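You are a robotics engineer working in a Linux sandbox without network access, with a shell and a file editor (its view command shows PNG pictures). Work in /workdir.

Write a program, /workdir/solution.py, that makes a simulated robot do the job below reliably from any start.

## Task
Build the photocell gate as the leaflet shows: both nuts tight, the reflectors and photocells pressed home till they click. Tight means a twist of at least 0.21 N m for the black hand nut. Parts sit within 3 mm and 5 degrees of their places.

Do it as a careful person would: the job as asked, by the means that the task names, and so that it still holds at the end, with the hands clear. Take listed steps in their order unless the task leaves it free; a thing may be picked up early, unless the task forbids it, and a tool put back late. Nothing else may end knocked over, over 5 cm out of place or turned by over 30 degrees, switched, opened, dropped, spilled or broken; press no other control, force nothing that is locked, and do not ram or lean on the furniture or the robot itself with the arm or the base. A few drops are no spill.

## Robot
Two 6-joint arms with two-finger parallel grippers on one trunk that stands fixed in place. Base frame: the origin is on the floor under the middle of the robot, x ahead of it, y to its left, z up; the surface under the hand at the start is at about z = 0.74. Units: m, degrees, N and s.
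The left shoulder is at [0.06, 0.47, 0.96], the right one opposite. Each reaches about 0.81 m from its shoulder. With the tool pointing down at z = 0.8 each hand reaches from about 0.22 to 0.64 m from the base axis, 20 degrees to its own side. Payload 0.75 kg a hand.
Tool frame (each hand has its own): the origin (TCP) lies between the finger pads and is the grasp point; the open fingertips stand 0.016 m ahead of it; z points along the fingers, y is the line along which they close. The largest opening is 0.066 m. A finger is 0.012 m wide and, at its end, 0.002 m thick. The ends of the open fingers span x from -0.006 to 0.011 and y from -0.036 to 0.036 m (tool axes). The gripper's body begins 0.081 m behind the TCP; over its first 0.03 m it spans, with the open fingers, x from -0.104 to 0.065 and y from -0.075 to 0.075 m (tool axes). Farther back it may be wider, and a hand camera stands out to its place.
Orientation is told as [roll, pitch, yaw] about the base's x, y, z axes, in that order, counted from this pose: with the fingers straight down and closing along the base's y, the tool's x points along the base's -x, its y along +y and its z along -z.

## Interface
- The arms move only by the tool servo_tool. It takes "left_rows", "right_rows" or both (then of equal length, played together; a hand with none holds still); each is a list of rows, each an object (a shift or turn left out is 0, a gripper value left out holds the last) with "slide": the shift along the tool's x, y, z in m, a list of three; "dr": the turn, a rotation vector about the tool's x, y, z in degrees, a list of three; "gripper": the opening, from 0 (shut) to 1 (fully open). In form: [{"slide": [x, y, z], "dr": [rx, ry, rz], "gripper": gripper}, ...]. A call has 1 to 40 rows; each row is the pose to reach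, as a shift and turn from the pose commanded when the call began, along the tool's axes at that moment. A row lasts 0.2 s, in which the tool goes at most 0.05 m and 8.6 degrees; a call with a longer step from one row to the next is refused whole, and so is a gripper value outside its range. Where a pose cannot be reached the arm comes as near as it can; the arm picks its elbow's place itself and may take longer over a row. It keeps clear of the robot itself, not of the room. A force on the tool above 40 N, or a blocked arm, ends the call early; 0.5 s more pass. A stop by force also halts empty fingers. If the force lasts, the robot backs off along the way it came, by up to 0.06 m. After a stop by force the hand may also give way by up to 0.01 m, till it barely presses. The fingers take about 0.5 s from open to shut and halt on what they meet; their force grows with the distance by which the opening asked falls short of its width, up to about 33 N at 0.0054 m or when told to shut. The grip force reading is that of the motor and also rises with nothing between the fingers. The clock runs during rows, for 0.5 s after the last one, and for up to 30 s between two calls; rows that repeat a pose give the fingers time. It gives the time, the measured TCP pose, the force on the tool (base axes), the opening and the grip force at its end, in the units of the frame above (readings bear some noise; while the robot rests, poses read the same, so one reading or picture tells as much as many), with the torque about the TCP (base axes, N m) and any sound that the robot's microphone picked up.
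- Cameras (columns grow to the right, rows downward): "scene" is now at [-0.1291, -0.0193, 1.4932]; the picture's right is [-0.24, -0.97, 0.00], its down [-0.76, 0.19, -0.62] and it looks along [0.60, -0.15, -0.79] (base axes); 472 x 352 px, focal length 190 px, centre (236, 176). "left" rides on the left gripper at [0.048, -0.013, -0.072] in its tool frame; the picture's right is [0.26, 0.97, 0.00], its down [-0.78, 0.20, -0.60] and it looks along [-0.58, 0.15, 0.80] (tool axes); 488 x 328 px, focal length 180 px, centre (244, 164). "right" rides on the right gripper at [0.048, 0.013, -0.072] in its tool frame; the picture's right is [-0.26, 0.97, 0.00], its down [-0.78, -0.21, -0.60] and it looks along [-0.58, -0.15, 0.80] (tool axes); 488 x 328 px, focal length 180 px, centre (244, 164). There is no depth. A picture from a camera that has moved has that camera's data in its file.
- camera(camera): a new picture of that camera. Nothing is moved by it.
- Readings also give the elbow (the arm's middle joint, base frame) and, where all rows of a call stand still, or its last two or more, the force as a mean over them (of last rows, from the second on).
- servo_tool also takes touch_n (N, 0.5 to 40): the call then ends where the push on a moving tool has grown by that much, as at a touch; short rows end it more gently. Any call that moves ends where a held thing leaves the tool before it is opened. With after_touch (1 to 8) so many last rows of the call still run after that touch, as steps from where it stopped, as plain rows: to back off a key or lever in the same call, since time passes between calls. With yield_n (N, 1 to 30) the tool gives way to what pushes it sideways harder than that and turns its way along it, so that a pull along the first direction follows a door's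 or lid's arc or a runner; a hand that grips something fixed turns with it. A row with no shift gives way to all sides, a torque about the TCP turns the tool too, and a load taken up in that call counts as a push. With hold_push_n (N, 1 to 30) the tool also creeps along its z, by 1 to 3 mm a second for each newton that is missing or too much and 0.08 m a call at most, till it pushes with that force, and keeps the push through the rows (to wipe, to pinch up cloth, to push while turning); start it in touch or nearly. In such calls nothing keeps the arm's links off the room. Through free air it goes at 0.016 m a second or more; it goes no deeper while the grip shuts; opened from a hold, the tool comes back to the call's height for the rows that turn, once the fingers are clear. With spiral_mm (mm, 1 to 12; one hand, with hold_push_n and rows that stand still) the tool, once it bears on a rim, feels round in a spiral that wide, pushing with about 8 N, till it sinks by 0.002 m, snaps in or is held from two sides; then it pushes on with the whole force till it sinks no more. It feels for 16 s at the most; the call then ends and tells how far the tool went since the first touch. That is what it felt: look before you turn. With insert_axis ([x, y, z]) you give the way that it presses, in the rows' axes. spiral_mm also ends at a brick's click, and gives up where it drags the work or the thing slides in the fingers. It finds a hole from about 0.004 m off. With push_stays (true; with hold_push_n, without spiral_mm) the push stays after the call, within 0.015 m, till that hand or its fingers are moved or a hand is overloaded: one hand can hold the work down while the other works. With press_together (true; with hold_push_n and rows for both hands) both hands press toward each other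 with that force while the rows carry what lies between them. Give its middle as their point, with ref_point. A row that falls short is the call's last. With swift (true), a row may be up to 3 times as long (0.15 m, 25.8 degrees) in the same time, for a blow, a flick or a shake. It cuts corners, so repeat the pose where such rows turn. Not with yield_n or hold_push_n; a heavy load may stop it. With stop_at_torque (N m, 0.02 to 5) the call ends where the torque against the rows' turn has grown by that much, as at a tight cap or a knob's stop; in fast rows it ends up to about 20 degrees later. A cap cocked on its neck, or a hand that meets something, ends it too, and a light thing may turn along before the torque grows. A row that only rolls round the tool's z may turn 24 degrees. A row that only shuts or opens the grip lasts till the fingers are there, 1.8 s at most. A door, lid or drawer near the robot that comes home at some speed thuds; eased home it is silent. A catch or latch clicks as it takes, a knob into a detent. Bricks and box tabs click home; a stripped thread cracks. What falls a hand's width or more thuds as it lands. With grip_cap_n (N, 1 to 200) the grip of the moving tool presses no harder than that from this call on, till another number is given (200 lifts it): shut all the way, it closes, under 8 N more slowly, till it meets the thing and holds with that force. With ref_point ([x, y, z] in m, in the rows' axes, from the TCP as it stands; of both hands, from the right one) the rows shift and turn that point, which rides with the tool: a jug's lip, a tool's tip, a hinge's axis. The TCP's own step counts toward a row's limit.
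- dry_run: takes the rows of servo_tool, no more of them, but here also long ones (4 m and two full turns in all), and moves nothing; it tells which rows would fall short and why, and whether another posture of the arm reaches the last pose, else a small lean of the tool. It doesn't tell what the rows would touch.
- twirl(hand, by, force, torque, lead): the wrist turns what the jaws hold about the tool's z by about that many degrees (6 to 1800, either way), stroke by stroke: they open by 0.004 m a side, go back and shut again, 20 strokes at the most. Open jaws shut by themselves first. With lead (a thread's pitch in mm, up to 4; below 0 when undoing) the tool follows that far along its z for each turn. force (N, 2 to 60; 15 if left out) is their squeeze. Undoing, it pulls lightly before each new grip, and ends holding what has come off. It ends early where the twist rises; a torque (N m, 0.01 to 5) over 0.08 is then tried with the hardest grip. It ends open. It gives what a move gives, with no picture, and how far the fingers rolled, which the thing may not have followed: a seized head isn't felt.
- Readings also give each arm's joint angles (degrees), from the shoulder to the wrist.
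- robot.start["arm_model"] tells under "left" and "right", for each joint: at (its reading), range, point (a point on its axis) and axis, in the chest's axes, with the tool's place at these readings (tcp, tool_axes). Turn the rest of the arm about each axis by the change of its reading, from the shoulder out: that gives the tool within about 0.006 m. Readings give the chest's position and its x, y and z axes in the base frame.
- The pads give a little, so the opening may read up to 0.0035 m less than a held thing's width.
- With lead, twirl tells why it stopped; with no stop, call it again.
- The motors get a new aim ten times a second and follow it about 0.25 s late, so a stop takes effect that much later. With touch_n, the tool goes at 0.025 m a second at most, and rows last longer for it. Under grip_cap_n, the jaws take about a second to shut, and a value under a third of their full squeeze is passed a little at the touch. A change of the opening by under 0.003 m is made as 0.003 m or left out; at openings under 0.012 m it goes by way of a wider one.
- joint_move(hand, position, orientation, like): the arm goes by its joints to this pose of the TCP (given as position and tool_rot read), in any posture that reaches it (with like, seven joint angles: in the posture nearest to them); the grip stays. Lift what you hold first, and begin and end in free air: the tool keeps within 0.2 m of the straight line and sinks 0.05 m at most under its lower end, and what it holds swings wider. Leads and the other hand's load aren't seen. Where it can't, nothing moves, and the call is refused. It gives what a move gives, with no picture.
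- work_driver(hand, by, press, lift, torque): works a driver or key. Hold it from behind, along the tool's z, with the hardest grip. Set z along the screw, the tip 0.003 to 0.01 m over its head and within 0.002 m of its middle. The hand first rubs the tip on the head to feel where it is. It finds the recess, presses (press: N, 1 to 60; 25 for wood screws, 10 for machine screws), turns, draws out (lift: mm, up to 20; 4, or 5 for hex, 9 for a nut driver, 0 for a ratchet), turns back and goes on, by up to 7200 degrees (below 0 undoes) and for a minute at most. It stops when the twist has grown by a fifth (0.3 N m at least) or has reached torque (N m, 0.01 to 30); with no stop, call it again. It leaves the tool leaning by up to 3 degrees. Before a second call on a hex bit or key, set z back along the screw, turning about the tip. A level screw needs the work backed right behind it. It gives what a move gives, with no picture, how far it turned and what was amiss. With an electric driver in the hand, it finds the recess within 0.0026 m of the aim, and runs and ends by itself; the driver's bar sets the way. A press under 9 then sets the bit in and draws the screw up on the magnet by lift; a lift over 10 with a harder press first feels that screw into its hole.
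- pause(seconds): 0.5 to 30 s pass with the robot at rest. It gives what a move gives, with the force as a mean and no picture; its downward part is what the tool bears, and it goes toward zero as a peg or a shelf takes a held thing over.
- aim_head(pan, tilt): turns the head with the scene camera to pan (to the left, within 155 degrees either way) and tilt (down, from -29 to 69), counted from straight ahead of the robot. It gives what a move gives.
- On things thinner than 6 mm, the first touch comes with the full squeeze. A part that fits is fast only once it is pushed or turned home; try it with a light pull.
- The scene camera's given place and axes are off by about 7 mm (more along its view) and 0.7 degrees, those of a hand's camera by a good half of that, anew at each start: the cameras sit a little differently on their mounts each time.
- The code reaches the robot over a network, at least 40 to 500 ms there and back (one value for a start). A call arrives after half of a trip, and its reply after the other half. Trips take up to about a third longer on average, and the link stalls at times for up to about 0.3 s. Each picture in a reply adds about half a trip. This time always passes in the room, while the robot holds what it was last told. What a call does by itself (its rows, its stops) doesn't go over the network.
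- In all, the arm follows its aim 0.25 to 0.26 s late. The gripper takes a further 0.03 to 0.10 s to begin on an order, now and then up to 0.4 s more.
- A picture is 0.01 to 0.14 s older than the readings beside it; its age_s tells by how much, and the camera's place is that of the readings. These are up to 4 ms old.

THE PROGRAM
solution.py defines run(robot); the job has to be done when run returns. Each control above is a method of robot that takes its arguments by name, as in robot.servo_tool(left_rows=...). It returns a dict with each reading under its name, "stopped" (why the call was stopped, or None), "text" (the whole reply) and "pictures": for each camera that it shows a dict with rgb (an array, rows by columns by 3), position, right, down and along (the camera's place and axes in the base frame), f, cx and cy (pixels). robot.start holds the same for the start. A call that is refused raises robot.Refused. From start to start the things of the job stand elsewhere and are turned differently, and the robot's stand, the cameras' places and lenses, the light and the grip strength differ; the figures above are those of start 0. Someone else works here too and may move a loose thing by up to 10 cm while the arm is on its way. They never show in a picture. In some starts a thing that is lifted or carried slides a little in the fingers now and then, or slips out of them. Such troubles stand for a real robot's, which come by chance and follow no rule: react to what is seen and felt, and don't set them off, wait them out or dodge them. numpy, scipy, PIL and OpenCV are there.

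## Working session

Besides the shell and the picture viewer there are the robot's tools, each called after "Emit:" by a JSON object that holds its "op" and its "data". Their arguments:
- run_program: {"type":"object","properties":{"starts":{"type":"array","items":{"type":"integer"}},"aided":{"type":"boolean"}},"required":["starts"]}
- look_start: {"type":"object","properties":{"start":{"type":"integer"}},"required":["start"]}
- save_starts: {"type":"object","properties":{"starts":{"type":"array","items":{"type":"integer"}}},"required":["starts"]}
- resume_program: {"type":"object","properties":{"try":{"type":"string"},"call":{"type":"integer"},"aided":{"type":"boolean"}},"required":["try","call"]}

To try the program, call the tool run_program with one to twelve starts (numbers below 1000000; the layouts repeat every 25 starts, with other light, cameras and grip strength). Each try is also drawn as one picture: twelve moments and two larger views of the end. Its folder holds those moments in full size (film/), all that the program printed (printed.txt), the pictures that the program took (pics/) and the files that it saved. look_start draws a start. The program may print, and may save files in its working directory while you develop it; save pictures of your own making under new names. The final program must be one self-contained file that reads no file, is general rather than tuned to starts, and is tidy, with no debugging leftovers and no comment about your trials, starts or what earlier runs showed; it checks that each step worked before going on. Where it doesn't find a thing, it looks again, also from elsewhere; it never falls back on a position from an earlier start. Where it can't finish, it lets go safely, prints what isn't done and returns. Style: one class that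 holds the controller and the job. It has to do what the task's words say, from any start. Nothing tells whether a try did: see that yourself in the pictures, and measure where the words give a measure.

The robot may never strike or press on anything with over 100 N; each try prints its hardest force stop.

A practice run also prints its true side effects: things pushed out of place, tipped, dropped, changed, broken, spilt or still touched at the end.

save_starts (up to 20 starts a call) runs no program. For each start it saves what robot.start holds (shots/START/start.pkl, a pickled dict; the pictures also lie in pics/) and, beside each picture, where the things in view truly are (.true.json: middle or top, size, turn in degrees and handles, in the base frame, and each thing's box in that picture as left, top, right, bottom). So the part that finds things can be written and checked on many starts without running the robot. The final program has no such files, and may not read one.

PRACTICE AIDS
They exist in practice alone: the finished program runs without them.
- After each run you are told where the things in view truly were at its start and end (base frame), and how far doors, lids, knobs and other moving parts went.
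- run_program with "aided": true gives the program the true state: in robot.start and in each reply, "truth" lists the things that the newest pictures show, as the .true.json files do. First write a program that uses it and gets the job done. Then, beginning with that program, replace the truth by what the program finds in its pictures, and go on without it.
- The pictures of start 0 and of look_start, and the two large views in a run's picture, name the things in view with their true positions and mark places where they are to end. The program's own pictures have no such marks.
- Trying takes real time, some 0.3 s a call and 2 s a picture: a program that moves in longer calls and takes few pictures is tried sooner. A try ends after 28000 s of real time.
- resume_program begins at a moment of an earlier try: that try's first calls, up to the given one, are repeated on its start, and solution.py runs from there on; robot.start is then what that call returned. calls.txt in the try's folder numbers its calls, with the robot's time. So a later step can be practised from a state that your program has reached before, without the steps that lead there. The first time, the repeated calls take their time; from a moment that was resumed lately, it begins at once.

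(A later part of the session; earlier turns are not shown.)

```bash
cd /workdir; cat src/a_geometry.py src/b_models.py src/b_parts.py
```

```text
"""Builds the photocell gate of the leaflet with two soft arms and their cameras.

One Kalman filter holds the arms' calibration and the poses of all things; every picture updates it by fitting
the edges of part models. The base is slid to where the left arm can work on it from straight above, parts out of
that arm's reach are passed over the table, and each part is fitted and checked in the leaflet's order.
Lengths are in metres and angles in degrees, except that part drawings are in millimetres and twists use radians.
"""
from functools import lru_cache
from heapq import heapify, heappop, heappush
from itertools import islice
from types import SimpleNamespace as Record

import cv2
import numpy as np
from scipy.spatial import ConvexHull, cKDTree
from scipy.spatial.transform import Rotation

MM = 1e-3
TABLE = 0.74
X, Y, Z = np.eye(3)


# ---------------------------------------------------------------- poses

def frame(place=(0, 0, 0), axes=np.eye(3)):
    pose = np.eye(4)
    pose[:3, :3], pose[:3, 3] = axes, place
    return pose


def twist(vector):
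    return frame(vector[:3], cv2.Rodrigues(np.array(vector[3:], float))[0])


def untwist(pose):
    return np.r_[pose[:3, 3], Rotation.from_matrix(pose[:3, :3]).as_rotvec()]


def turn(axis, degrees):
    return frame(axes=cv2.Rodrigues(axis * np.radians(degrees))[0])


def inverse(pose):
    return frame(-pose[:3, 3] @ pose[:3, :3], pose[:3, :3].T)


def apply(pose, points):
    return np.asarray(points) @ pose[:3, :3].T + pose[:3, 3]


def adjoint(pose):
    axes = pose[:3, :3]
    return np.block([[axes, np.cross(pose[:3, 3], axes.T).T], [np.zeros((3, 3)), axes]])


def norm(vectors):
    return np.linalg.norm(vectors, axis=-1)


def unit(vectors):
    return vectors / (norm(vectors)[..., None] + 1e-12)


def angle(a, b):
    return np.degrees(np.arccos(np.clip(unit(a) @ unit(b), -1, 1)))


def heading(vector):
    return np.degrees(np.arctan2(vector[1], vector[0]))


def wrap(degrees, period=360):
    return (degrees + period / 2) % period - period / 2


def grid(*ranges):
    return np.stack(np.meshgrid(*ranges, indexing="ij"), -1).reshape(-1, len(ranges))


def line(start, end, step=5 * MM):
    """Poses from start (left out) to end on a straight line."""
    change = untwist(inverse(start) @ end)
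    count = int(max(norm(change[:3]) / step, norm(change[3:]) / 0.08)) + 1
    return [start @ twist(change * (k + 1) / count) for k in range(count)]


def lifted(pose, height):
    return frame(Z * height) @ pose


# ---------------------------------------------------------------- the arms

HANDS = ("left", "right")
DOWN = turn(Y, 180)
SHOULDER = {"left": np.array([0.06, 0.47, 0.96]), "right": np.array([0.06, -0.47, 0.96])}
JOINT_SIGN = {"left": np.array([-1, 1, 1, -1, 1, -1]), "right": np.ones(6)}
UPPER_ARM, FOREARM, WRIST = np.array([0.05955, 0, 0.3]), 0.3, 0.1997
JOINT_LOW, JOINT_HIGH = np.array([-100, -40, 22, -120, 8, -170]), np.array([100, 70, 160, 120, 122, 170])
CAMERA = {hand: frame([0.048, 0.013 * side, -0.072], Rotation.from_matrix(np.transpose(
    [[-0.2565 * side, 0.9665, 0], [-0.7752, -0.2057 * side, -0.5973], [-0.5773, -0.1532 * side, 0.802]])).as_matrix())
    for hand, side in zip(HANDS, (-1, 1))}


def arm_links(hand, joints):
    """Frames of the upper arm, the forearm, the wrist's housing and the tool."""
    q = joints * JOINT_SIGN[hand]
    upper = frame(SHOULDER[hand]) @ turn(Z, q[0]) @ turn(Y, q[1])
    fore = upper @ frame(UPPER_ARM) @ turn(Y, q[2])
    wrist = fore @ frame(Z * FOREARM) @ turn(Z, q[3])
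    return upper, fore, wrist, wrist @ turn(Y, q[4]) @ turn(Z, q[5]) @ frame(Z * WRIST)


def forward(hand, joints):
    return arm_links(hand, joints)[-1]


def backward(hand, pose):
    """Joint angles for a tool pose, with the elbow up; the arm is fully stretched if the pose is too far."""
    wrist = pose[:3, 3] - pose[:3, 2] * WRIST - SHOULDER[hand]
    upper, span, bend = norm(UPPER_ARM), norm(wrist), np.degrees(np.arctan2(UPPER_ARM[0], UPPER_ARM[2]))
    at_shoulder, at_elbow = np.degrees(np.arccos(np.clip(
        [(upper ** 2 + span ** 2 - FOREARM ** 2) / (2 * upper * span),
         (upper ** 2 + FOREARM ** 2 - span ** 2) / (2 * upper * FOREARM)], -1, 1)))
    q = [heading(wrist), angle(wrist, Z) - at_shoulder - bend, 180 - at_elbow + bend]
    rest = (turn(Z, q[0]) @ turn(Y, q[1] + q[2]))[:3, :3].T @ pose[:3, :3]
    q += [heading(rest[:, 2]), angle(rest[:, 2], Z), heading([-rest[2, 0], rest[2, 1]])]
    return np.array(q) * JOINT_SIGN[hand]


def calibrated(hand, joints, errors):
    """True tool pose, given the errors of the joints (6), the arm's mount (6) and the tool (6 lasting, 6 local)."""
    mount = frame(SHOULDER[hand]) @ twist(errors[6:12]) @ frame(-SHOULDER[hand])
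    return mount @ forward(hand, joints + np.degrees(errors[:6])) @ twist(errors[12:18] + errors[18:])


# ---------------------------------------------------------------- part models

RED, ORANGE, GREEN, BLUE, GREY, BLACK, CHROME = range(7)
MOST_FACES = 26
FAR = 0.04


def box(length, width, x=0, y=0):
    return np.array([[1, 1], [-1, 1], [-1, -1], [1, -1]]) * [length / 2, width / 2] + [x, y]


def disc(diameter, x=0, y=0, corners=24):
    around = np.arange(corners) * 2 * np.pi / corners
    return np.c_[np.cos(around), np.sin(around)] * diameter / 2 + [x, y]


def prism(outline, bottom, top):
    return np.vstack([np.c_[outline, np.full(len(outline), height)] for height in (bottom, top)])


def model(solids, rims=(), step=2 * MM):
    """Edge samples and bounding planes of convex solids [(corners, colour)] with round or square marks on top."""
    samples, planes, corners = [], [], []

    def edge(start, end, face, other_face, crease, colour):
        length = norm(end - start)
        count = max(1, round(length / step + 0.013))
        samples.extend(np.r_[start + (end - start) * (k + 0.5) / count, unit(end - start), face, other_face,
                             length / count, crease, colour] for k in range(count))

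    for points, colour in solids:
        hull = ConvexHull(np.array(points) * MM)
        faces = np.unique(hull.equations.round(7), axis=0)
        planes.append(np.resize(faces, (MOST_FACES, 4)))
        corners.append(hull.points)
        for facet, neighbours in enumerate(hull.neighbors):
            for k, other in enumerate(neighbours):
                a, b = hull.equations[[facet, other], :3]
                if other > facet and a @ b < 0.9999:
                    edge(*hull.points[np.delete(hull.simplices[facet], k)], a, b, a @ b < 0.1, colour)
    for outline, height in rims:
        points = np.c_[outline, np.full(len(outline), height)] * MM
        for start, end in zip(points, np.roll(points, -1, 0)):
            edge(start, end, Z, np.cross(Z, unit(end - start)), 2, CHROME)
    samples = np.array(samples)
    points = np.vstack(corners)
    middles = np.array([c.mean(0) for c in corners])
    probes = np.vstack([points, samples[:, :3]])
    return Record(points=samples[:, :3], along=samples[:, 3:6], face=samples[:, 6:9], other_face=samples[:, 9:12],
                  length=samples[:, 12], crease=samples[:, 13], colour=samples[:, 14].astype(int),
                  planes=np.array(planes), corners=corners, middles=middles,
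                  radii=np.array([norm(c - m).max() for c, m in zip(corners, middles)]),
                  middle=(points.min(0) + points.max(0)) / 2, half=np.ptp(points, axis=0) / 2,
                  radius=norm(np.ptp(points, axis=0)) / 2, hull=points[ConvexHull(points).vertices],
                  probes=probes[np.unique(np.round(probes / (6 * MM)), axis=0, return_index=True)[1]])


def gap(shape, pose, other, other_pose):
    """Roughly the distance between two models, up to FAR; below zero where they overlap."""
    least, between = FAR, inverse(other_pose) @ pose
    if norm(apply(between, shape.middle) - other.middle) < shape.radius + other.radius + FAR:
        for solid, points in ((other, apply(between, shape.probes)), (shape, apply(inverse(between), other.probes))):
            points = points[np.all(np.abs(points - solid.middle) < solid.half + FAR, 1)]
            if len(points):
                least = min(least, (solid.planes[..., :3] @ points.T + solid.planes[..., 3:]).max(1).min())
    return least


def over_table(shape, pose):
    return apply(pose, shape.hull)[:, 2].min() - TABLE


POST_PLACES, PEG_PLACES, STAND_PLACES = (-108, 108), (-52, 0, 52), (-26, 26)
BLOCK_OUTLINE = np.array([[14, 14], [40, 6], [40, -6], [14, -14]])
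POST = [(prism(box(15, 15), 0, 113), GREY), (prism(disc(7.6, corners=12), 113, 143), CHROME)]
STAND = [(prism(box(113, 32), 0, 4), BLACK)] + [(prism(box(23, 23, x), 4, 14), BLACK) for x in STAND_PLACES]
MODELS = {
    "base": model([(prism(box(270, 79.6), 0.5, 11.5), BLUE)]
                  + [(prism(box(30, 30, x), 11.5, 37), GREY) for x in POST_PLACES]
                  + [(prism(disc(7, x, corners=12), 11.5, 19.5), CHROME) for x in PEG_PLACES],
                  [(box(18, 18, x), 37) for x in POST_PLACES]
                  + [(disc(8, x, y, 12), 12) for x in POST_PLACES for y in (-28, 28)]),
    "reflector": model([(prism(disc(29.8), 0.5, 13.5), RED)]),
    "post": model(POST),
    "block": model([(prism(np.vstack([BLOCK_OUTLINE, -BLOCK_OUTLINE]), 0, 30), GREEN)], [(box(16.8, 16.8), 30)]),
    "bar": model([(prism(box(252, 31.8), 0.5, 14.5), GREY)],
                 [(disc(8.6, x, corners=12), 14.5) for x in POST_PLACES] + [(disc(18.3, x), 14.5) for x in PEG_PLACES]),
    "nut": model([(prism(disc(30.5), 0.5, 16.5), BLACK)], [(disc(14), 16.5)]),
    "photocell": model([(prism(disc(16.3), 0.5, 19.5), ORANGE), (prism(disc(17.7), 19.5, 64), CHROME),
                        (prism(disc(24.5), 40, 43.5), CHROME), (prism(disc(10.5), 64, 69), CHROME),
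                        (prism(disc(14.4), 69, 84.5), CHROME)]),
    "rack": model([(prism(box(160, 36), 0, 43), BLACK), (prism(box(198, 24), 0, 3.5), BLACK)],
                  [(disc(20, x), 43) for x in PEG_PLACES]),
    "stand": model(STAND + [(points + [x, 0, 5], colour) for points, colour in POST for x in STAND_PLACES]),
    "empty stand": model(STAND),
    "leaflet": model([([[x, y, z] for x in (-210, 210) for y, z in ((0, 1), (133, 265), (134, 264), (1, 0))], GREY)], step=8 * MM),
}
FINGER_SOLIDS = [np.array([[8.8, 0, 16.3], [-1.2, 0, 16.1], [8.8, 1, 16.3], [-1.2, 1, 16.1], [20.3, 5, -40], [20.8, 24, -39],
                           [-21, 0, -52], [-19, 25, -58], [20.3, 6, -60], [20.3, 25, -60]]),
                 np.array([[x, y, z] for y in (5, 26) for x, z in
                           ((21, -38), (26, -43.5), (28, -49.5), (26, -56.5), (21, -85), (-26, -85), (-22, -52))])]
FINGER = model([(points, BLACK) for points in FINGER_SOLIDS])
FINGER_CORNERS = np.array([[8.4, 0.63, 17.7], [-1.24, 0.02, 16.09], [20.72, 28.04, -43.75], [-24.53, 6.52, -48.38]]) * MM
WIDEST = 66


@lru_cache(None)
def gripper(hand, opening):
    """A hand's model for an opening in millimetres: fingers, camera, rail, wrist and the bracket behind it."""
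    fingers = [(points + [0, opening / 2, 0]) * [1, side, 1] for points in FINGER_SOLIDS for side in (1, -1)]
    camera = [[x, y * np.sign(CAMERA[hand][1, 3]), z] for y in (2, 27)
              for x, z in ((52, -67), (66, -80), (56, -95), (20, -105), (20, -90), (40, -77))]
    body = [prism(box(48, 152), -108, -81), prism(box(64, 64), -235, -108), prism(box(85, 52, -62), -150, -103)]
    return model([(points, BLACK) for points in fingers + [camera] + body], step=6 * MM)
```

```bash
cd /workdir; cat src/b_vision.py
```

```text
# ---------------------------------------------------------------- pictures

def ramp(values, low, high):
    return np.clip((values - low) / (high - low), 0, 1)


def project(view, points):
    return view.focal * points[..., :2] / np.maximum(points[..., 2:], 3 * MM) + view.centre


def inside(view, pixels, margin=3):
    return np.all((pixels > margin) & (pixels < view.size - 1 - margin), -1)


def pixel_values(layers, layer, pixels):
    columns, rows = np.moveaxis((pixels + 0.5).astype(int), -1, 0)
    return layers[layer, rows.clip(0, layers.shape[1] - 1), columns.clip(0, layers.shape[2] - 1)]


def silhouette(view, shape, pose):
    mask = np.zeros(view.size[::-1], np.uint8)
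    for corners in shape.corners:
        points = apply(pose, corners)
        if points[:, 2].max() > 0.01:
            cv2.fillConvexPoly(mask, cv2.convexHull(project(view, points).round().astype(np.int32)), 1)
    return mask


def grown(mask, pixels):
    return cv2.dilate(mask.astype(np.uint8), np.ones((2 * pixels + 1, 2 * pixels + 1))) > 0


def describe(view, rgb, on_table):
    """Adds colour and edge layers to a view. Colours are told relative to the table, whatever the light."""
    tone = np.log(cv2.GaussianBlur(rgb, (0, 0), 0.8) + 8)
    chosen = tone[on_table] if on_table.sum() > 500 else tone.reshape(-1, 3)
    chosen = chosen[chosen.sum(1) >= np.percentile(chosen.sum(1), 30)]
    yellowness = chosen[:, 1] - chosen[:, 2]
    table = np.median(chosen[yellowness >= np.median(yellowness)], 0)
    tone -= table
    redness, blueness, light = tone[..., 0] - tone[..., 1], tone[..., 2] - tone[..., 1], tone.mean(2)
    around = cv2.morphologyEx(np.minimum(light, 0), cv2.MORPH_CLOSE, np.ones((41, 41)))
    warm, green = ramp(redness, 0.12, 0.28), ramp(-redness, 0.2, 0.3) * ramp(-blueness, -0.1, 0)
    yellow = ramp(-blueness / np.maximum(redness, 0.1), 0.08, 0.22)
    blue = ramp(blueness, 0.22, 0.3) * ramp(-light, 0.05, 0.25)
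    plain = (1 - warm) * (1 - green) * (1 - blue)
    view.colours = np.array([warm * (1 - yellow), warm * yellow, green, blue,
                             plain * ramp(blueness, 0.04, 0.1) * ramp(light, -0.95, -0.65),
                             plain * ramp(-light + 0.5 * np.maximum(around, -0.8), 0.4, 0.7), 0 * light])
    view.table = (np.abs(redness) < 0.06) & (np.abs(blueness) < 0.06) & (light > -0.9)
    view.contrasts = cv2.transform(rgb / np.exp(table), np.array([[0.33, 0.33, 0.33], [1.2, -1.2, 0], [0, -1.5, 1.5]]))
    smooth = cv2.GaussianBlur(view.contrasts, (0, 0), 1.3)
    across, down = (cv2.Sobel(smooth, cv2.CV_32F, dx, 1 - dx) / (smooth[..., :1] + 0.3) / 8 for dx in (1, 0))
    view.edges = np.array([np.tanh(norm(across * float(np.cos(a)) + down * float(np.sin(a))) / 0.06)
                           for a in np.arange(8) * np.pi / 8])


def hidden(points, blockers):
    """Tells which points (camera frame) lie behind one of the blockers: (model, pose, margin)."""
    found = np.zeros(len(points), bool)
    rays, reach = unit(points), norm(points)
    for shape, pose, margin in blockers:
        middles = apply(pose, shape.middles)
        ahead = rays @ middles.T
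        near = (np.sum(middles ** 2, 1) - ahead ** 2 < (shape.radii + 2 * MM) ** 2) & (ahead - shape.radii < reach[:, None])
        which, solid = np.nonzero(near)
        if len(which):
            planes = shape.planes[solid]
            slope = np.einsum("ijk,ik->ij", planes[..., :3], points[which] @ pose[:3, :3])
            crossing = -(planes @ inverse(pose)[:, 3] - margin) / np.where(np.abs(slope) < 1e-12, 1e-12, slope)
            entry, leaving = np.where(slope < 0, crossing, 0).max(1), np.where(slope < 0, 1, crossing).min(1)
            found[which[entry < np.minimum(leaving, 1)]] = True
    return found


def outline(view, shape, pose, blockers):
    """The edges of a model that a camera sees: points, pixels, outward normals and weights."""
    to_eye = unit(inverse(pose)[:3, 3] - shape.points)
    a, b = np.sum(shape.face * to_eye, 1), np.sum(shape.other_face * to_eye, 1)
    rim = shape.crease == 2
    index = np.flatnonzero(np.where(rim, a > 0.2, (a * b < 0) | ((shape.crease == 1) & (a > 0.2) & (b > 0.2))))
    outward = shape.face[index] + shape.other_face[index]
    points = apply(pose, shape.points[index])
    pixels = project(view, points)
    tangent = (project(view, points + 1e-4 * shape.along[index] @ pose[:3, :3].T) - pixels) / 1e-4
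    normals = unit(tangent[:, ::-1] * [1, -1])
    normals *= np.sign(np.sum(normals * (project(view, points + 1e-4 * outward @ pose[:3, :3].T) - pixels), 1))[:, None]
    contour = (a * b < 0)[index] & ~rim[index]
    weights = np.minimum(norm(tangent) * shape.length[index] / 3, 1) * np.where(contour | rim[index], 1, 0.4)
    own = ~hidden(points + 0.3 * MM * outward @ pose[:3, :3].T, [(shape, pose, 0)])
    seen = own & (points[:, 2] > 0.02) & inside(view, pixels)
    seen[seen] = ~hidden(points[seen], blockers)
    return Record(index=index[seen], points=points[seen], pixels=pixels[seen], normals=normals[seen], weights=weights[seen],
                  colours=np.where(contour, shape.colour[index], CHROME)[seen],
                  share=weights[seen].sum() / (weights[own].sum() + 1e-9))


def edge_motion(view, edges):
    """Pixels by which each edge sample moves along its normal for a twist in the camera's frame."""
    points, normals = edges.points, edges.normals
    slide = view.focal * np.c_[normals, -np.sum(normals * points[:, :2], 1) / points[:, 2]] / points[:, 2:]
    return np.c_[slide, np.cross(points, slide)]


def doubt(view, edges, covariance):
    """Pixels by which the edges may be off."""
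    motion = edge_motion(view, edges)
    return np.sqrt(np.average(np.sum(motion @ covariance * motion, 1), weights=edges.weights))


def search(view, edges, covariance, random):
    """The twist, drawn from a covariance, that lays the edges best on the picture, and its score."""
    take = random.choice(len(edges.weights), 110, p=edges.weights / edges.weights.sum())
    points, normals, colours = edges.points[take], edges.normals[take], edges.colours[take]
    direction = np.round(np.arctan2(normals[:, 1], normals[:, 0]) * 8 / np.pi).astype(int) % 8
    values, vectors = np.linalg.eigh(covariance)
    root, spread = vectors * np.sqrt(np.maximum(values, 0)), doubt(view, edges, covariance)
    best, scale, count = np.zeros(6), 1.2, int(np.clip(15 * spread ** 2, 200, 2500))
    while True:
        draws = best + np.vstack([np.zeros(6), scale * random.normal(size=(count, 6)) @ root.T])
        turned = np.cross(draws[:, None, 3:], points) + draws[:, None, :3]
        pixels = project(view, points + turned)
        gap = normals * np.clip(0.25 * scale * spread, 1.8, 4)
        scores = (pixel_values(view.edges, direction, pixels) + pixel_values(view.colours, colours, pixels - gap)
                  - pixel_values(view.colours, colours, pixels + gap))
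        scores = np.where(pixel_values(view.clear[None], 0, pixels) & inside(view, pixels, 0), scores, 0.3).mean(1)
        best, scale, count = draws[scores.argmax()], scale * 0.35, 200
        if scale * spread < 0.7:
            return best, scores.max()


def edge_offsets(view, pixels, normals, reach):
    """Distance along each normal to the likeliest edge, and that edge's strength."""
    steps = np.arange(-reach - 2, reach + 2.01, 0.5)
    places = (pixels[:, None] + normals[:, None] * steps[:, None]).astype(np.float32)
    profile = cv2.remap(view.contrasts, places, None, cv2.INTER_LINEAR, borderMode=cv2.BORDER_REPLICATE)
    change, steps = norm(profile[:, 4:] - profile[:, :-4]), steps[3:-3]
    middle = change[:, 1:-1]
    peaks = (middle >= change[:, :-2]) & (middle > change[:, 2:])
    scores = peaks * middle / (middle + 0.15) * np.exp(-0.5 * (steps / reach) ** 2)
    best = scores.argmax(1)
    before, at, after = (change[np.arange(len(best)), best + k] for k in range(3))
    offsets = steps[best] + 0.25 * (before - after) / np.minimum(before - 2 * at + after, -1e-6)
    return np.clip(offsets, -reach, reach), at * (scores.max(1) > 0)


def measure(view, edges, reach):
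    """What the picture says about a model's twist (information matrix and vector), and how well the model fits."""
    offsets, strength = edge_offsets(view, edges.pixels, edges.normals, reach)
    weights = edges.weights * strength ** 2 / (strength ** 2 + 0.1 ** 2) / (1 + (3 * offsets / reach) ** 2)
    weights *= 5 / (1 + weights.sum() / 80)
    motion = np.c_[edge_motion(view, edges), np.ones(len(offsets))]
    matrix, vector = motion.T @ (motion * weights[:, None]), motion.T @ (weights * offsets)
    blur = matrix[:6, 6] / (matrix[6, 6] + 1 / 0.25 ** 2)
    coloured = edges.weights * (edges.colours != CHROME)
    fill = pixel_values(view.colours, edges.colours, edges.pixels - 2 * edges.normals)
    return Record(matrix=matrix[:6, :6] - np.outer(blur, matrix[6, :6]), vector=vector[:6] - blur * vector[6],
                  match=np.average(ramp(strength, 0.03, 0.09) * ramp(-np.abs(offsets), -1.4, -0.7), weights=edges.weights),
                  fill=(coloured @ fill + 0.25) / (coloured.sum() + 0.5), size=edges.weights.sum(), share=edges.share)


def find_eye(hand, picture, opening):
    """The hand camera's pose on the gripper, from the outline of the open fingers."""
    view = Record(focal=picture["f"], centre=np.array([picture["cx"], picture["cy"]]) - 0.5)
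    view.contrasts = picture["rgb"].astype(np.float32) / 250
    tip, far_tip, knee, heel = FINGER_CORNERS + Y * opening / 2
    lines = [(tip, far_tip, knee, np.linspace(0.2, 0.8, 6)), (tip, knee, heel, np.linspace(0.04, 0.85, 24)),
             (far_tip, heel, knee, np.linspace(0.04, 0.85, 24))]
    marks = np.array([np.array([a + (b - a) * t, b - a, a - c]) * [1, side, 1]
                      for side in (1, -1) for a, b, c, parts in lines for t in parts])

    def edges_from(eye):
        points, along, outward = apply(inverse(eye), marks[:, 0]), marks[:, 1] @ eye[:3, :3], marks[:, 2] @ eye[:3, :3]
        pixels = project(view, points)
        normals = unit((project(view, points + MM * along) - pixels)[:, ::-1] * [1, -1])
        normals *= np.sign(np.sum(normals * (project(view, points + MM * outward) - pixels), 1))[:, None]
        return Record(points=points, pixels=pixels, normals=normals)

    edges, shifts = edges_from(CAMERA[hand]), grid(*[np.arange(-12, 12.1, 1.2) * MM] * 3)
    tone = cv2.GaussianBlur(np.log(view.contrasts.mean(2) + 0.04), (0, 0), 2.5)
    places = project(view, edges.points - shifts[:, None]).astype(np.float32)
    rise = sum(cv2.remap(cv2.Sobel(tone, cv2.CV_32F, 1 - k, k) / 8, places, None, cv2.INTER_LINEAR) * edges.normals[:, k]
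               for k in (0, 1))
    error = np.r_[shifts[np.tanh(rise / 0.1).mean(1).argmax()], 0, 0, 0]
    prior = np.diag(np.repeat([4 * MM, 0.005], 3) ** -2.0)
    for reach in (5, 4, 3, 2, 2, 2):
        edges = edges_from(CAMERA[hand] @ twist(error))
        offsets, strength = edge_offsets(view, edges.pixels, edges.normals, reach)
        motion, weights = -edge_motion(view, edges), 4 * ramp(strength, 0.03, 0.28) / (1 + (3 * offsets / reach) ** 2)
        error += np.linalg.solve(prior + motion.T @ (motion * weights[:, None]), motion.T @ (weights * offsets) - prior @ error)
    return CAMERA[hand] @ twist(error)
```

```bash
cd /workdir; sed -n 1,220p src/c_filter.py
```

```text
# ---------------------------------------------------------------- the job

DEG = np.pi / 180
ARM_DOUBT = np.r_[[2 * DEG] * 6, [5 * MM] * 3, 0.5 * DEG, 0.5 * DEG, 0, [0.7 * MM] * 3, [0.3 * DEG] * 3]
LOCAL_DOUBT = np.repeat([0.5 * MM, 0.15 * DEG], 3)
SCENE_DOUBT = np.repeat([7 * MM, 0.7 * DEG], 3)
UPRIGHT, ON_SIDE = np.eye(4), turn(X, 90)
# For each kind: how many there are, the colour that shows it, where that colour lies on it, the least and the most
# of it (square millimetres), and its resting poses with the turn after which they repeat.
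KINDS = {
    "leaflet": Record(count=1, colour=GREY, spot=(0, 35, 70), area=(8000, 2e5), rests=[(UPRIGHT, 360)]),
    "base": Record(count=1, colour=BLUE, spot=(0, 0, 12), area=(3000, 35000), rests=[(UPRIGHT, 180)]),
    "stand": Record(count=1, colour=BLACK, spot=(0, 0, 5), area=(800, 6000), rests=[(UPRIGHT, 180)]),
    "rack": Record(count=1, colour=BLACK, spot=(0, 0, 22), area=(2500, 16000), rests=[(UPRIGHT, 180)]),
    "bar": Record(count=1, colour=GREY, spot=(0, 0, 8), area=(1500, 16000), rests=[(UPRIGHT, 180), (ON_SIDE, 180)]),
    "block": Record(count=2, colour=GREEN, spot=(0, 0, 15), area=(400, 5500), rests=[(UPRIGHT, 180), (ON_SIDE, 180)]),
    "reflector": Record(count=3, colour=RED, spot=(0, 0, 7), area=(200, 1600), rests=[(UPRIGHT, 0), (ON_SIDE, 180)]),
    "photocell": Record(count=3, colour=ORANGE, spot=(0, 0, 8), area=(30, 700), rests=[(UPRIGHT, 0), (ON_SIDE, 360)]),
    "nut": Record(count=2, colour=BLACK, spot=(0, 0, 8), area=(250, 1800), rests=[(UPRIGHT, 0), (ON_SIDE, 180)]),
    "post": Record(count=2, colour=GREY, spot=(0, 0, 56), area=(500, 3500), rests=[(ON_SIDE, 360), (UPRIGHT, 90)]),
}
FIXED = ("leaflet", "rack", "stand")
# For each kind, in millimetres: its width between the fingers, the turn after which it looks the same, the heights
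# at which it is gripped, the leans of the hand with which it can be fitted, the height of its seat on the base, and
# how far it goes on from where it first touches.
HANDLING = {
    "reflector": Record(width=30, period=15, heights=(9, 12), leans=(0,), seat=12, depth=8),
    "post": Record(width=15, period=90, heights=(85, 100), leans=(0, -10, -20, -30), seat=12, depth=26),
    "block": Record(width=28, period=180, heights=(25,), leans=(0, -10, -20), seat=38, depth=87),
    "bar": Record(width=32, period=180, heights=(9.5, 12.5, 15.8), leans=(0, -10, -20, -30), seat=125, depth=30),
    "nut": Record(width=30, period=15, heights=(10, 13), leans=(0,), seat=140, depth=15),
    "photocell": Record(width=18, period=15, heights=(54,), leans=(0,), seat=100, depth=40),
    "base": Record(width=30, period=90, heights=(26,)),
}
PAD = np.array([3, 0, 10]) * MM
PLAY, HOVER = 14, 0.045
HANDOVER = np.array([0.29, -0.01])
PARK = {"left": frame([0.3, 0.45, 1.03]) @ DOWN, "right": frame([0.3, -0.45, 1.03]) @ DOWN}
SAG = np.array([0, -1.05, -0.55, 0, 0, 0])
FRICTION = np.array([0.25, 0.65, 0.45, 0.18, 0.12, 0.3])
LEAST_STEP = np.array([0.05, 0.1, 0.1, 0.04, 0.04, 0.3])
JOINT_SPARE = np.array([3, 0.6, 6, 8, 4, 14])


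class Setback(Exception):
    """A step did not work out and has to be begun again."""


def doubts(slide, rise, tilt, spin):
    """Standard deviations of a pose, from millimetres and degrees."""
    return np.r_[np.array([slide, slide, rise]) * MM, np.array([tilt, tilt, spin]) * DEG]


def on_table(kind, pose):
    return lifted(pose, 0.3 * MM - over_table(MODELS[kind], pose))


@lru_cache(None)
def grasp_set(kind, purpose):
    """Tool poses in a part's frame, to fit it, to move it, or (given a place along it) to tow it."""
    handling, towing = HANDLING[kind], purpose in POST_PLACES
    leans = handling.leans if purpose == "fit" else range(-50, 1, 5) if towing else range(-180, 180, 5)
    rolls = (0, -7, 7, -14, 14) if towing and kind == "bar" else (0,)
    choices = grid(handling.heights, range(0, 360, handling.period), leans, rolls, (0, 3, 6) if purpose == "move" else (0,))
    poses = [frame(np.array([purpose if towing else 0, 0, height]) * MM) @ turn(Z, spin) @ turn(X, roll) @ turn(Y, lean)
             @ DOWN @ frame(-PAD - X * aside * MM) for height, spin, lean, roll, aside in choices]
    return Record(poses=np.array(poses), roll=0.3 if towing else 0.14,
                  costs=np.minimum(np.abs(choices[:, 0] - handling.heights[0]) / 4, 1.5) + np.abs(choices[:, 3]) / 7 + choices[:, 4] / 2)


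def towed(start, end, pull, shares):
    """Poses of a long thing after shares of a straight pull at a place along it: it trails like a cart."""
    hitch, trail = apply(start, X * end), wrap(heading(start[:3, 0] * end) - heading(pull))
    swings = 2 * np.degrees(np.arctan(np.tan(trail * DEG / 2) * np.exp(-np.array(shares) * norm(pull) / 0.23))) - trail
    return [frame(hitch + np.r_[pull, 0] * share) @ turn(Z, swing) @ frame(-hitch) @ start
            for share, swing in zip(shares, swings)]


class GateBuilder:
    def __init__(self, robot):
        self.robot, self.reading = robot, robot.start
        self.random = np.random.default_rng(0)
        self.eye = {hand: find_eye(hand, robot.start["pictures"][hand], self.opening(hand)) for hand in HANDS}
        self.errors = {"left": np.zeros(24), "right": np.zeros(24), "scene": np.zeros(6)}
        self.rows = {"left": slice(0, 24), "right": slice(24, 48), "scene": slice(48, 54)}
        self.covariance = np.diag(np.r_[ARM_DOUBT, LOCAL_DOUBT, ARM_DOUBT, LOCAL_DOUBT, SCENE_DOUBT] ** 2)
        self.last_look = {hand: self.tool(hand) for hand in HANDS}
        self.things, self.table_edge, self.base, self.fitted = [], None, None, {}
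        self.aim = {hand: self.joints(hand) + SAG for hand in HANDS}
        self.aim_known, self.sounds = dict.fromkeys(HANDS, False), ""

    # ------------------------------------------------------------ what is known

    def opening(self, hand):
        return self.reading[hand + "_gripper_width"]

    def joints(self, hand):
        axes = Rotation.from_euler("xyz", self.reading[hand + "_tool_rot"], degrees=True).as_matrix()
        return backward(hand, frame(self.reading[hand + "_position"], axes) @ DOWN)

    def tool(self, hand):
        return calibrated(hand, self.joints(hand), self.errors[hand])

    def pose(self, thing):
        if thing.parent is None:
            return thing.local
        return (self.tool(thing.parent) if thing.parent in HANDS else self.pose(thing.parent)) @ thing.local

    def middle(self, thing):
        return apply(self.pose(thing), thing.shape.middle)

    def all_of(self, kind):
        return [thing for thing in self.things if thing.kind == kind]

    def add(self, kind, parent, local, spread):
        used = [thing.rows.start for thing in self.things]
        first = next(row for row in range(self.rows["scene"].stop, 10 ** 4, 6) if row not in used)
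        self.covariance = np.pad(self.covariance, (0, max(0, first + 6 - len(self.covariance))))
        thing = Record(rows=slice(first, first + 6), kind=kind, shape=MODELS[kind], trust=1, fit=None, seat=None)
        self.things.append(thing)
        self.attach(thing, parent, local, spread)
        return thing

    def forget(self, thing):
        self.things = [other for other in self.things if other is not thing and other.parent is not thing]

    def knows(self, thing):
        return any(other is thing for other in self.things)

    def attach(self, thing, parent, local, spread):
        """Lets a thing go with a hand, with the base or with the table (None) from now on."""
        thing.parent, thing.local = parent, local
        self.covariance[thing.rows] = self.covariance[:, thing.rows] = 0
        self.loosen(thing, spread)

    def loosen(self, thing, spread):
        """Adds doubt about a thing's pose: in its parent's axes, about the grasp point or else its own origin."""
        lever = adjoint(inverse(thing.local) @ frame((0, 0, 0) if thing.parent in HANDS else thing.local[:3, 3]))
        self.covariance[thing.rows, thing.rows] += lever * spread ** 2 @ lever.T

    def correct(self, change):
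        self.errors = {name: errors + change[self.rows[name]] for name, errors in self.errors.items()}
        for thing in self.things:
            thing.local = thing.local @ twist(change[thing.rows])

    def off_table(self, points):
        """How far points lie outside the table's edge (below zero: inside)."""
        return (points[..., :2] @ self.table_edge[:, :2].T + self.table_edge[:, 2]).max(-1)

    # ------------------------------------------------------------ seeing

    def camera_pose(self, view, errors=None):
        errors = self.errors[view.camera] if errors is None else errors
        if view.camera == "scene":
            return view.given @ twist(errors)
        return calibrated(view.camera, view.joints, errors) @ self.eye[view.camera]

    def fingers(self, opening):
        return [np.diag([1, side, 1, 1]) @ frame(Y * opening / 2) for side in (1, -1)]

    def take_view(self, camera):
        picture = self.robot.camera(camera=camera)["pictures"][camera]
        axes = Rotation.from_matrix(np.c_[picture["right"], picture["down"], picture["along"]]).as_matrix()
        view = Record(camera=camera, focal=picture["f"], centre=np.array([picture["cx"], picture["cy"]]) - 0.5,
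                      size=np.array(picture["rgb"].shape[1::-1]), given=frame(picture["position"], axes), fingers=[])
        if camera in HANDS:
            view.joints = backward(camera, view.given @ inverse(CAMERA[camera]))
            view.fingers = [(FINGER, inverse(self.eye[camera]) @ pose, MM) for pose in self.fingers(self.opening(camera))]
            self.forget_local_error(camera)
        view.clear = ~grown(sum((silhouette(view, FINGER, pose) for _, pose, _ in view.fingers), np.zeros(view.size[::-1])), 2)
        ground = self.ground(view)
        near = np.all(np.abs(ground[..., :2] - [0.5, 0]) < [0.25, 0.45], -1)
        describe(view, picture["rgb"].astype(np.float32), near & view.clear)
        if self.table_edge is None:
            solid = cv2.morphologyEx(view.table.astype(np.uint8), cv2.MORPH_OPEN, np.ones((5, 5)))
            labels = cv2.connectedComponents(solid)[1]
            top = labels == np.bincount(labels[near & (solid > 0)]).argmax()
            self.table_edge = ConvexHull(cv2.approxPolyDP(cv2.convexHull(np.float32(ground[top, :2])), 0.02, True)[:, 0]).equations
        return view

    def forget_local_error(self, hand):
        """What the calibration leaves unexplained holds only near the pose where it was seen."""
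        moved = untwist(inverse(self.last_look[hand]) @ self.tool(hand))
        kept = 0.9 * np.exp(-norm(moved[:3]) / 0.12 - norm(moved[3:]) / 0.7)
        rows = slice(self.rows[hand].stop - 6, self.rows[hand].stop)
        self.errors[hand][18:] *= kept
        self.covariance[rows] *= kept
        self.covariance[:, rows] *= kept
        self.covariance[rows, rows] += np.diag(LOCAL_DOUBT ** 2) * (1 - kept ** 2)
        self.last_look[hand] = self.tool(hand)

    def ground(self, view, pixels=None, height=TABLE):
        """Where the rays through pixels (all, if left out) meet a level plane."""
        if pixels is None:
            pixels = np.dstack(np.meshgrid(*map(np.arange, view.size)))
        camera = self.camera_pose(view)
        rays = (pixels - view.centre) / view.focal @ camera[:3, :2].T + camera[:3, 2]
        return camera[:3, 3] + rays * (height - camera[2, 3]) / np.minimum(rays[..., 2:], -1e-3)

    def placed(self, view):
        """Every thing's pose in the camera's frame."""
        to_camera = inverse(self.camera_pose(view))
        return [inverse(self.eye[view.camera]) @ thing.local if thing.parent == view.camera else to_camera @ self.pose(thing)
                for thing in self.things]

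    def outlines(self, view, things):
        """For those of the things that show: the thing, its pose in the camera's frame and its edges."""
        poses, found = self.placed(view), []
        for thing, pose in zip(self.things, poses):
            if any(thing is other for other in things):
                others = [(other.shape, at, 0.5 * MM) for other, at in zip(self.things, poses) if other is not thing]
                edges = outline(view, thing.shape, pose, view.fingers + others)
                if edges.weights.sum() > 3:
                    found.append((thing, pose, edges))
        return found

    def lever(self, view, thing, pose):
        """How a thing's twist in the camera's frame depends on the filter's state."""
        lever = np.zeros((6, len(self.covariance)))
        lever[:, thing.rows] = adjoint(pose)
```

```bash
cd /workdir; sed -n 220,410p src/c_filter.py
```

```text
        lever[:, thing.rows] = adjoint(pose)
        if thing.parent != view.camera:
            lever[:, self.rows[view.camera]] = -view.lever
            if thing.parent is not None:
                lever[:, thing.parent.rows] = adjoint(pose @ inverse(thing.local))
        return lever

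    def refine(self, view, shape, pose, covariance, blockers):
        """Fits one model alone, with its doubt given as a twist in the camera's frame. Gives the twist and the fit."""
        edges = outline(view, shape, pose, blockers)
        if edges.weights.sum() < 3:
            return np.zeros(6), None
        change = search(view, edges, covariance, self.random)[0]
        for reach in (3, 2, 2):
            edges = outline(view, shape, twist(change) @ pose, blockers)
            if edges.weights.sum() < 3:
                return np.zeros(6), None
            fit = measure(view, edges, reach)
            change = np.linalg.solve(np.eye(6) + covariance @ fit.matrix, covariance @ (fit.vector + fit.matrix @ change))
        return change, fit

    def fit_things(self, view, things):
        """Moves the filter's state so that the things fit the picture. Gives the new covariance."""
        total = np.zeros(len(self.covariance))
        shown = self.outlines(view, things)
        standing = sorted((item for item in shown if item[0].parent != view.camera), key=lambda item: -item[2].weights.sum())
        if standing:
            lever = self.lever(view, *standing[0][:2])
            spread = lever @ self.covariance @ lever.T
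            edges = Record(**{name: np.concatenate([getattr(item[2], name) for item in standing])
                              for name in ("points", "normals", "weights", "colours")})
            if doubt(view, edges, spread) > 1.5:
                total = self.covariance @ lever.T @ np.linalg.solve(spread, search(view, edges, spread, self.random)[0])
                self.correct(total)
                shown = self.outlines(view, things)
        for thing, pose, edges in shown:
            spread = adjoint(pose) @ self.covariance[thing.rows, thing.rows] @ adjoint(pose).T
            if doubt(view, edges, spread) > 1.5 and edges.weights.sum() > 8 and thing.kind not in FIXED:
                change = np.zeros(len(total))
                change[thing.rows] = adjoint(inverse(pose)) @ search(view, edges, spread, self.random)[0]
                self.correct(change)
                total = total + change
        covariance = self.covariance
        for reach in (5, 3, 2, 2):
            levers, matrix, vector = [], [], []
            for thing, pose, edges in self.outlines(view, things):
                thing.fit, lever = measure(view, edges, reach), self.lever(view, thing, pose)
                levers.append(lever)
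                matrix.append(thing.fit.matrix @ lever)
                vector.append(thing.fit.vector + matrix[-1] @ total)
            if levers:
                spread, matrix = self.covariance @ np.vstack(levers).T, np.vstack(matrix)
                gain = spread @ np.linalg.inv(np.eye(len(matrix)) + matrix @ spread)
                change = gain @ np.concatenate(vector) - total
                self.correct(change)
                total, covariance = total + change, self.covariance - gain @ (matrix @ self.covariance)
        return (covariance + covariance.T) / 2

    def track(self, view):
        """Updates the filter from a picture, leaving out things that are not where they were."""
        camera = self.camera_pose(view)
        view.lever = np.transpose([untwist(inverse(camera) @ self.camera_pose(view, self.errors[view.camera] + 1e-6 * step)) / 1e-6
                                   for step in np.eye(len(self.errors[view.camera]))])
        for thing in self.things:
            thing.fit = None
            if thing.parent is None and thing.kind not in FIXED + ("base",):
                self.loosen(thing, doubts(0.15, 0, 0, 0.1))
        things = [thing for thing in self.things if thing.kind != "leaflet"
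                  and (thing.parent not in HANDS or thing.parent == view.camera)]
        errors, poses = self.errors, [thing.local for thing in self.things]
        while True:
            covariance = self.fit_things(view, things)
            good = [thing for thing in things if thing.fit and self.fits(thing.fit)]
            if not any(thing.fit and not self.fits(thing.fit) for thing in things):
                break
            self.errors, things = errors, good
            for thing, pose in zip(self.things, poses):
                thing.local = pose
        self.covariance = covariance
        for thing in self.things:
            if thing.fit and thing.fit.share > 0.5 and thing.fit.size > 10:
                gone = thing.fit.fill < 0.15 and thing.fit.match < 0.35
                thing.trust = min(thing.trust + (1 if self.fits(thing.fit) else -2 if gone else -1), 3)

    @staticmethod
    def fits(fit):
        return fit.match > 0.45 and fit.fill > 0.25

    def detect(self, view, kind):
        """Looks for things of a kind in those parts of the picture that nothing known explains."""
        wanted, to_camera, found = KINDS[kind], inverse(self.camera_pose(view)), False
        count, labels, stats, centres = cv2.connectedComponentsWithStats(np.uint8(view.free & (view.colours[wanted.colour] > 0.5)))
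        for label in 1 + np.argsort(-stats[1:, 4])[:8]:
            sure = [thing for thing in self.all_of(kind) if thing.trust > 0 and (not thing.fit or self.fits(thing.fit))]
            if (wanted.count == 1 or kind == "post") and len(sure) >= wanted.count:
                break
            blob = (labels == label) & view.free
            blur = apply(to_camera, self.ground(view, centres[label]))[2] / view.focal / MM
            if blob.sum() >= 8 and wanted.area[0] < blob.sum() * blur ** 2 < wanted.area[1]:
                pose = self.explain(view, kind, blob, wanted.rests if blur < 3.5 or kind == "post" else wanted.rests[:1])
                if pose is not None:
                    self.admit(kind, pose, doubts(2 + 2 * blur, 0.3, 0.1, 3))
                    self.account_for(view, MODELS[kind], to_camera @ pose)
                    found = True
        return found

    @staticmethod
    def account_for(view, shape, pose):
        view.free &= ~grown(silhouette(view, shape, pose), 6 if shape is MODELS["leaflet"] else 2)
        view.known.append((shape, pose, 0.5 * MM))

    def explain(self, view, kind, blob, rests):
        """The resting pose of a kind of thing that explains a patch of its colour, if there is one."""
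        shape, to_camera, blockers = MODELS[kind], inverse(self.camera_pose(view)), view.fingers + view.known
        pixels, guesses = np.argwhere(blob)[:, ::-1], []
        for rest, period in rests:
            spot = apply(on_table(kind, rest), np.array(KINDS[kind].spot) * MM)
            points = self.ground(view, pixels, spot[2])
            middle, long = points.mean(0), norm((rest[:3, :3] @ shape.half)[:2]) > 0.05
            if long:
                axis = np.linalg.eigh(np.cov(points[:, :2].T))[1][:, 1]
                yaws = heading(axis) - (90 if kind == "post" else 0) + np.arange(0, period, 180)
            else:
                yaws = np.arange(0, max(period, 1), 20)
            for yaw in yaws:
                pose = frame(middle) @ turn(Z, yaw) @ frame(-spot) @ on_table(kind, rest)
                lever = adjoint(to_camera @ frame(middle) @ turn(Z, yaw))
                spread = lever * doubts(0.2 * shape.radius / MM if long else 4, 0.5, 0.3, 8 * (period > 0)) ** 2 @ lever.T
                edges = outline(view, shape, to_camera @ pose, blockers)
                if edges.weights.sum() > 5:
                    change, score = search(view, edges, spread, self.random)
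                    guesses.append((score + 0.2 * (rest is UPRIGHT), twist(change) @ to_camera @ pose, spread / 9, rest))
        best, chosen = 0, None
        for _, pose, spread, rest in sorted(guesses, key=lambda guess: -guess[0])[:3]:
            change, fit = self.refine(view, shape, pose, spread, blockers)
            pose = twist(change) @ pose
            if fit and fit.match > (0.55 if rest is UPRIGHT else 0.7) and fit.fill > 0.4 and fit.share > 0.4:
                covered = grown(silhouette(view, shape, pose), 1)[blob].mean()
                score = fit.match + 0.5 * fit.fill + covered + 0.12 * (rest is UPRIGHT)
                if covered > 0.6 and score > best and all(gap(shape, pose, *known[:2]) > -5 * MM for known in view.known):
                    best, chosen = score, self.rested(kind, inverse(to_camera) @ pose)
        return chosen

    @staticmethod
    def rested(kind, pose):
        """A pose laid exactly on the table, with the axis that is nearest to upright made so."""
        axes = np.vstack([pose[:3, :3].T, -pose[:3, :3].T])
        up = axes[axes[:, 2].argmax()]
        middle = apply(pose, MODELS[kind].middle)
        return on_table(kind, frame(middle) @ turn(unit(np.cross(up, Z)), angle(up, Z)) @ frame(-middle) @ pose)

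    def admit(self, kind, pose, spread):
        """Enters a thing that was found, in place of the one that it most likely is."""
        middle = apply(pose, MODELS[kind].middle)
        same = [thing for thing in self.all_of(kind) if KINDS[kind].count == 1
                or thing.parent is None and norm(self.middle(thing) - middle) < 0.02]
        if kind == "stand":
            for thing in same:
                self.forget(thing)
            stand = self.add(kind, None, pose, spread)
            stand.shape = MODELS["empty stand"]
            for x in STAND_PLACES:
                self.add("post", stand, frame((x * MM, 0, 5 * MM)), doubts(0.4, 0.3, 0.5, 1.5))
        elif same:
            flipped = kind == "base" and same[0].local[:3, 0] @ pose[:3, 0] < 0
            self.attach(same[0], None, pose @ turn(Z, 180 * flipped), spread)
            same[0].trust, same[0].fit = 1, None
        else:
            self.add(kind, None, pose, spread)

    def look(self, camera):
        """Takes a picture, updates what is known, and finds things that are new or have moved."""
        view = self.take_view(camera)
        self.track(view)
        view.free, view.known = view.clear & (self.off_table(self.ground(view)) < -5 * MM), []
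        for thing, pose in zip(self.things, self.placed(view)):
            if thing.parent is not None or not thing.fit or self.fits(thing.fit) or thing.trust > 1 and thing.kind in FIXED:
                self.account_for(view, thing.shape, pose)
        found = [self.detect(view, kind) for kind in KINDS if kind != ("post" if camera == "scene" else "leaflet")]
        for thing in self.things:
            if thing.trust < 0 and thing.parent is None and thing.kind not in FIXED + ("base",):
                self.forget(thing)
        if any(found):
            trusts = [thing.trust for thing in self.things]
            self.track(view)
            for thing, trust in zip(self.things, trusts):
                thing.trust = trust
        return view
```

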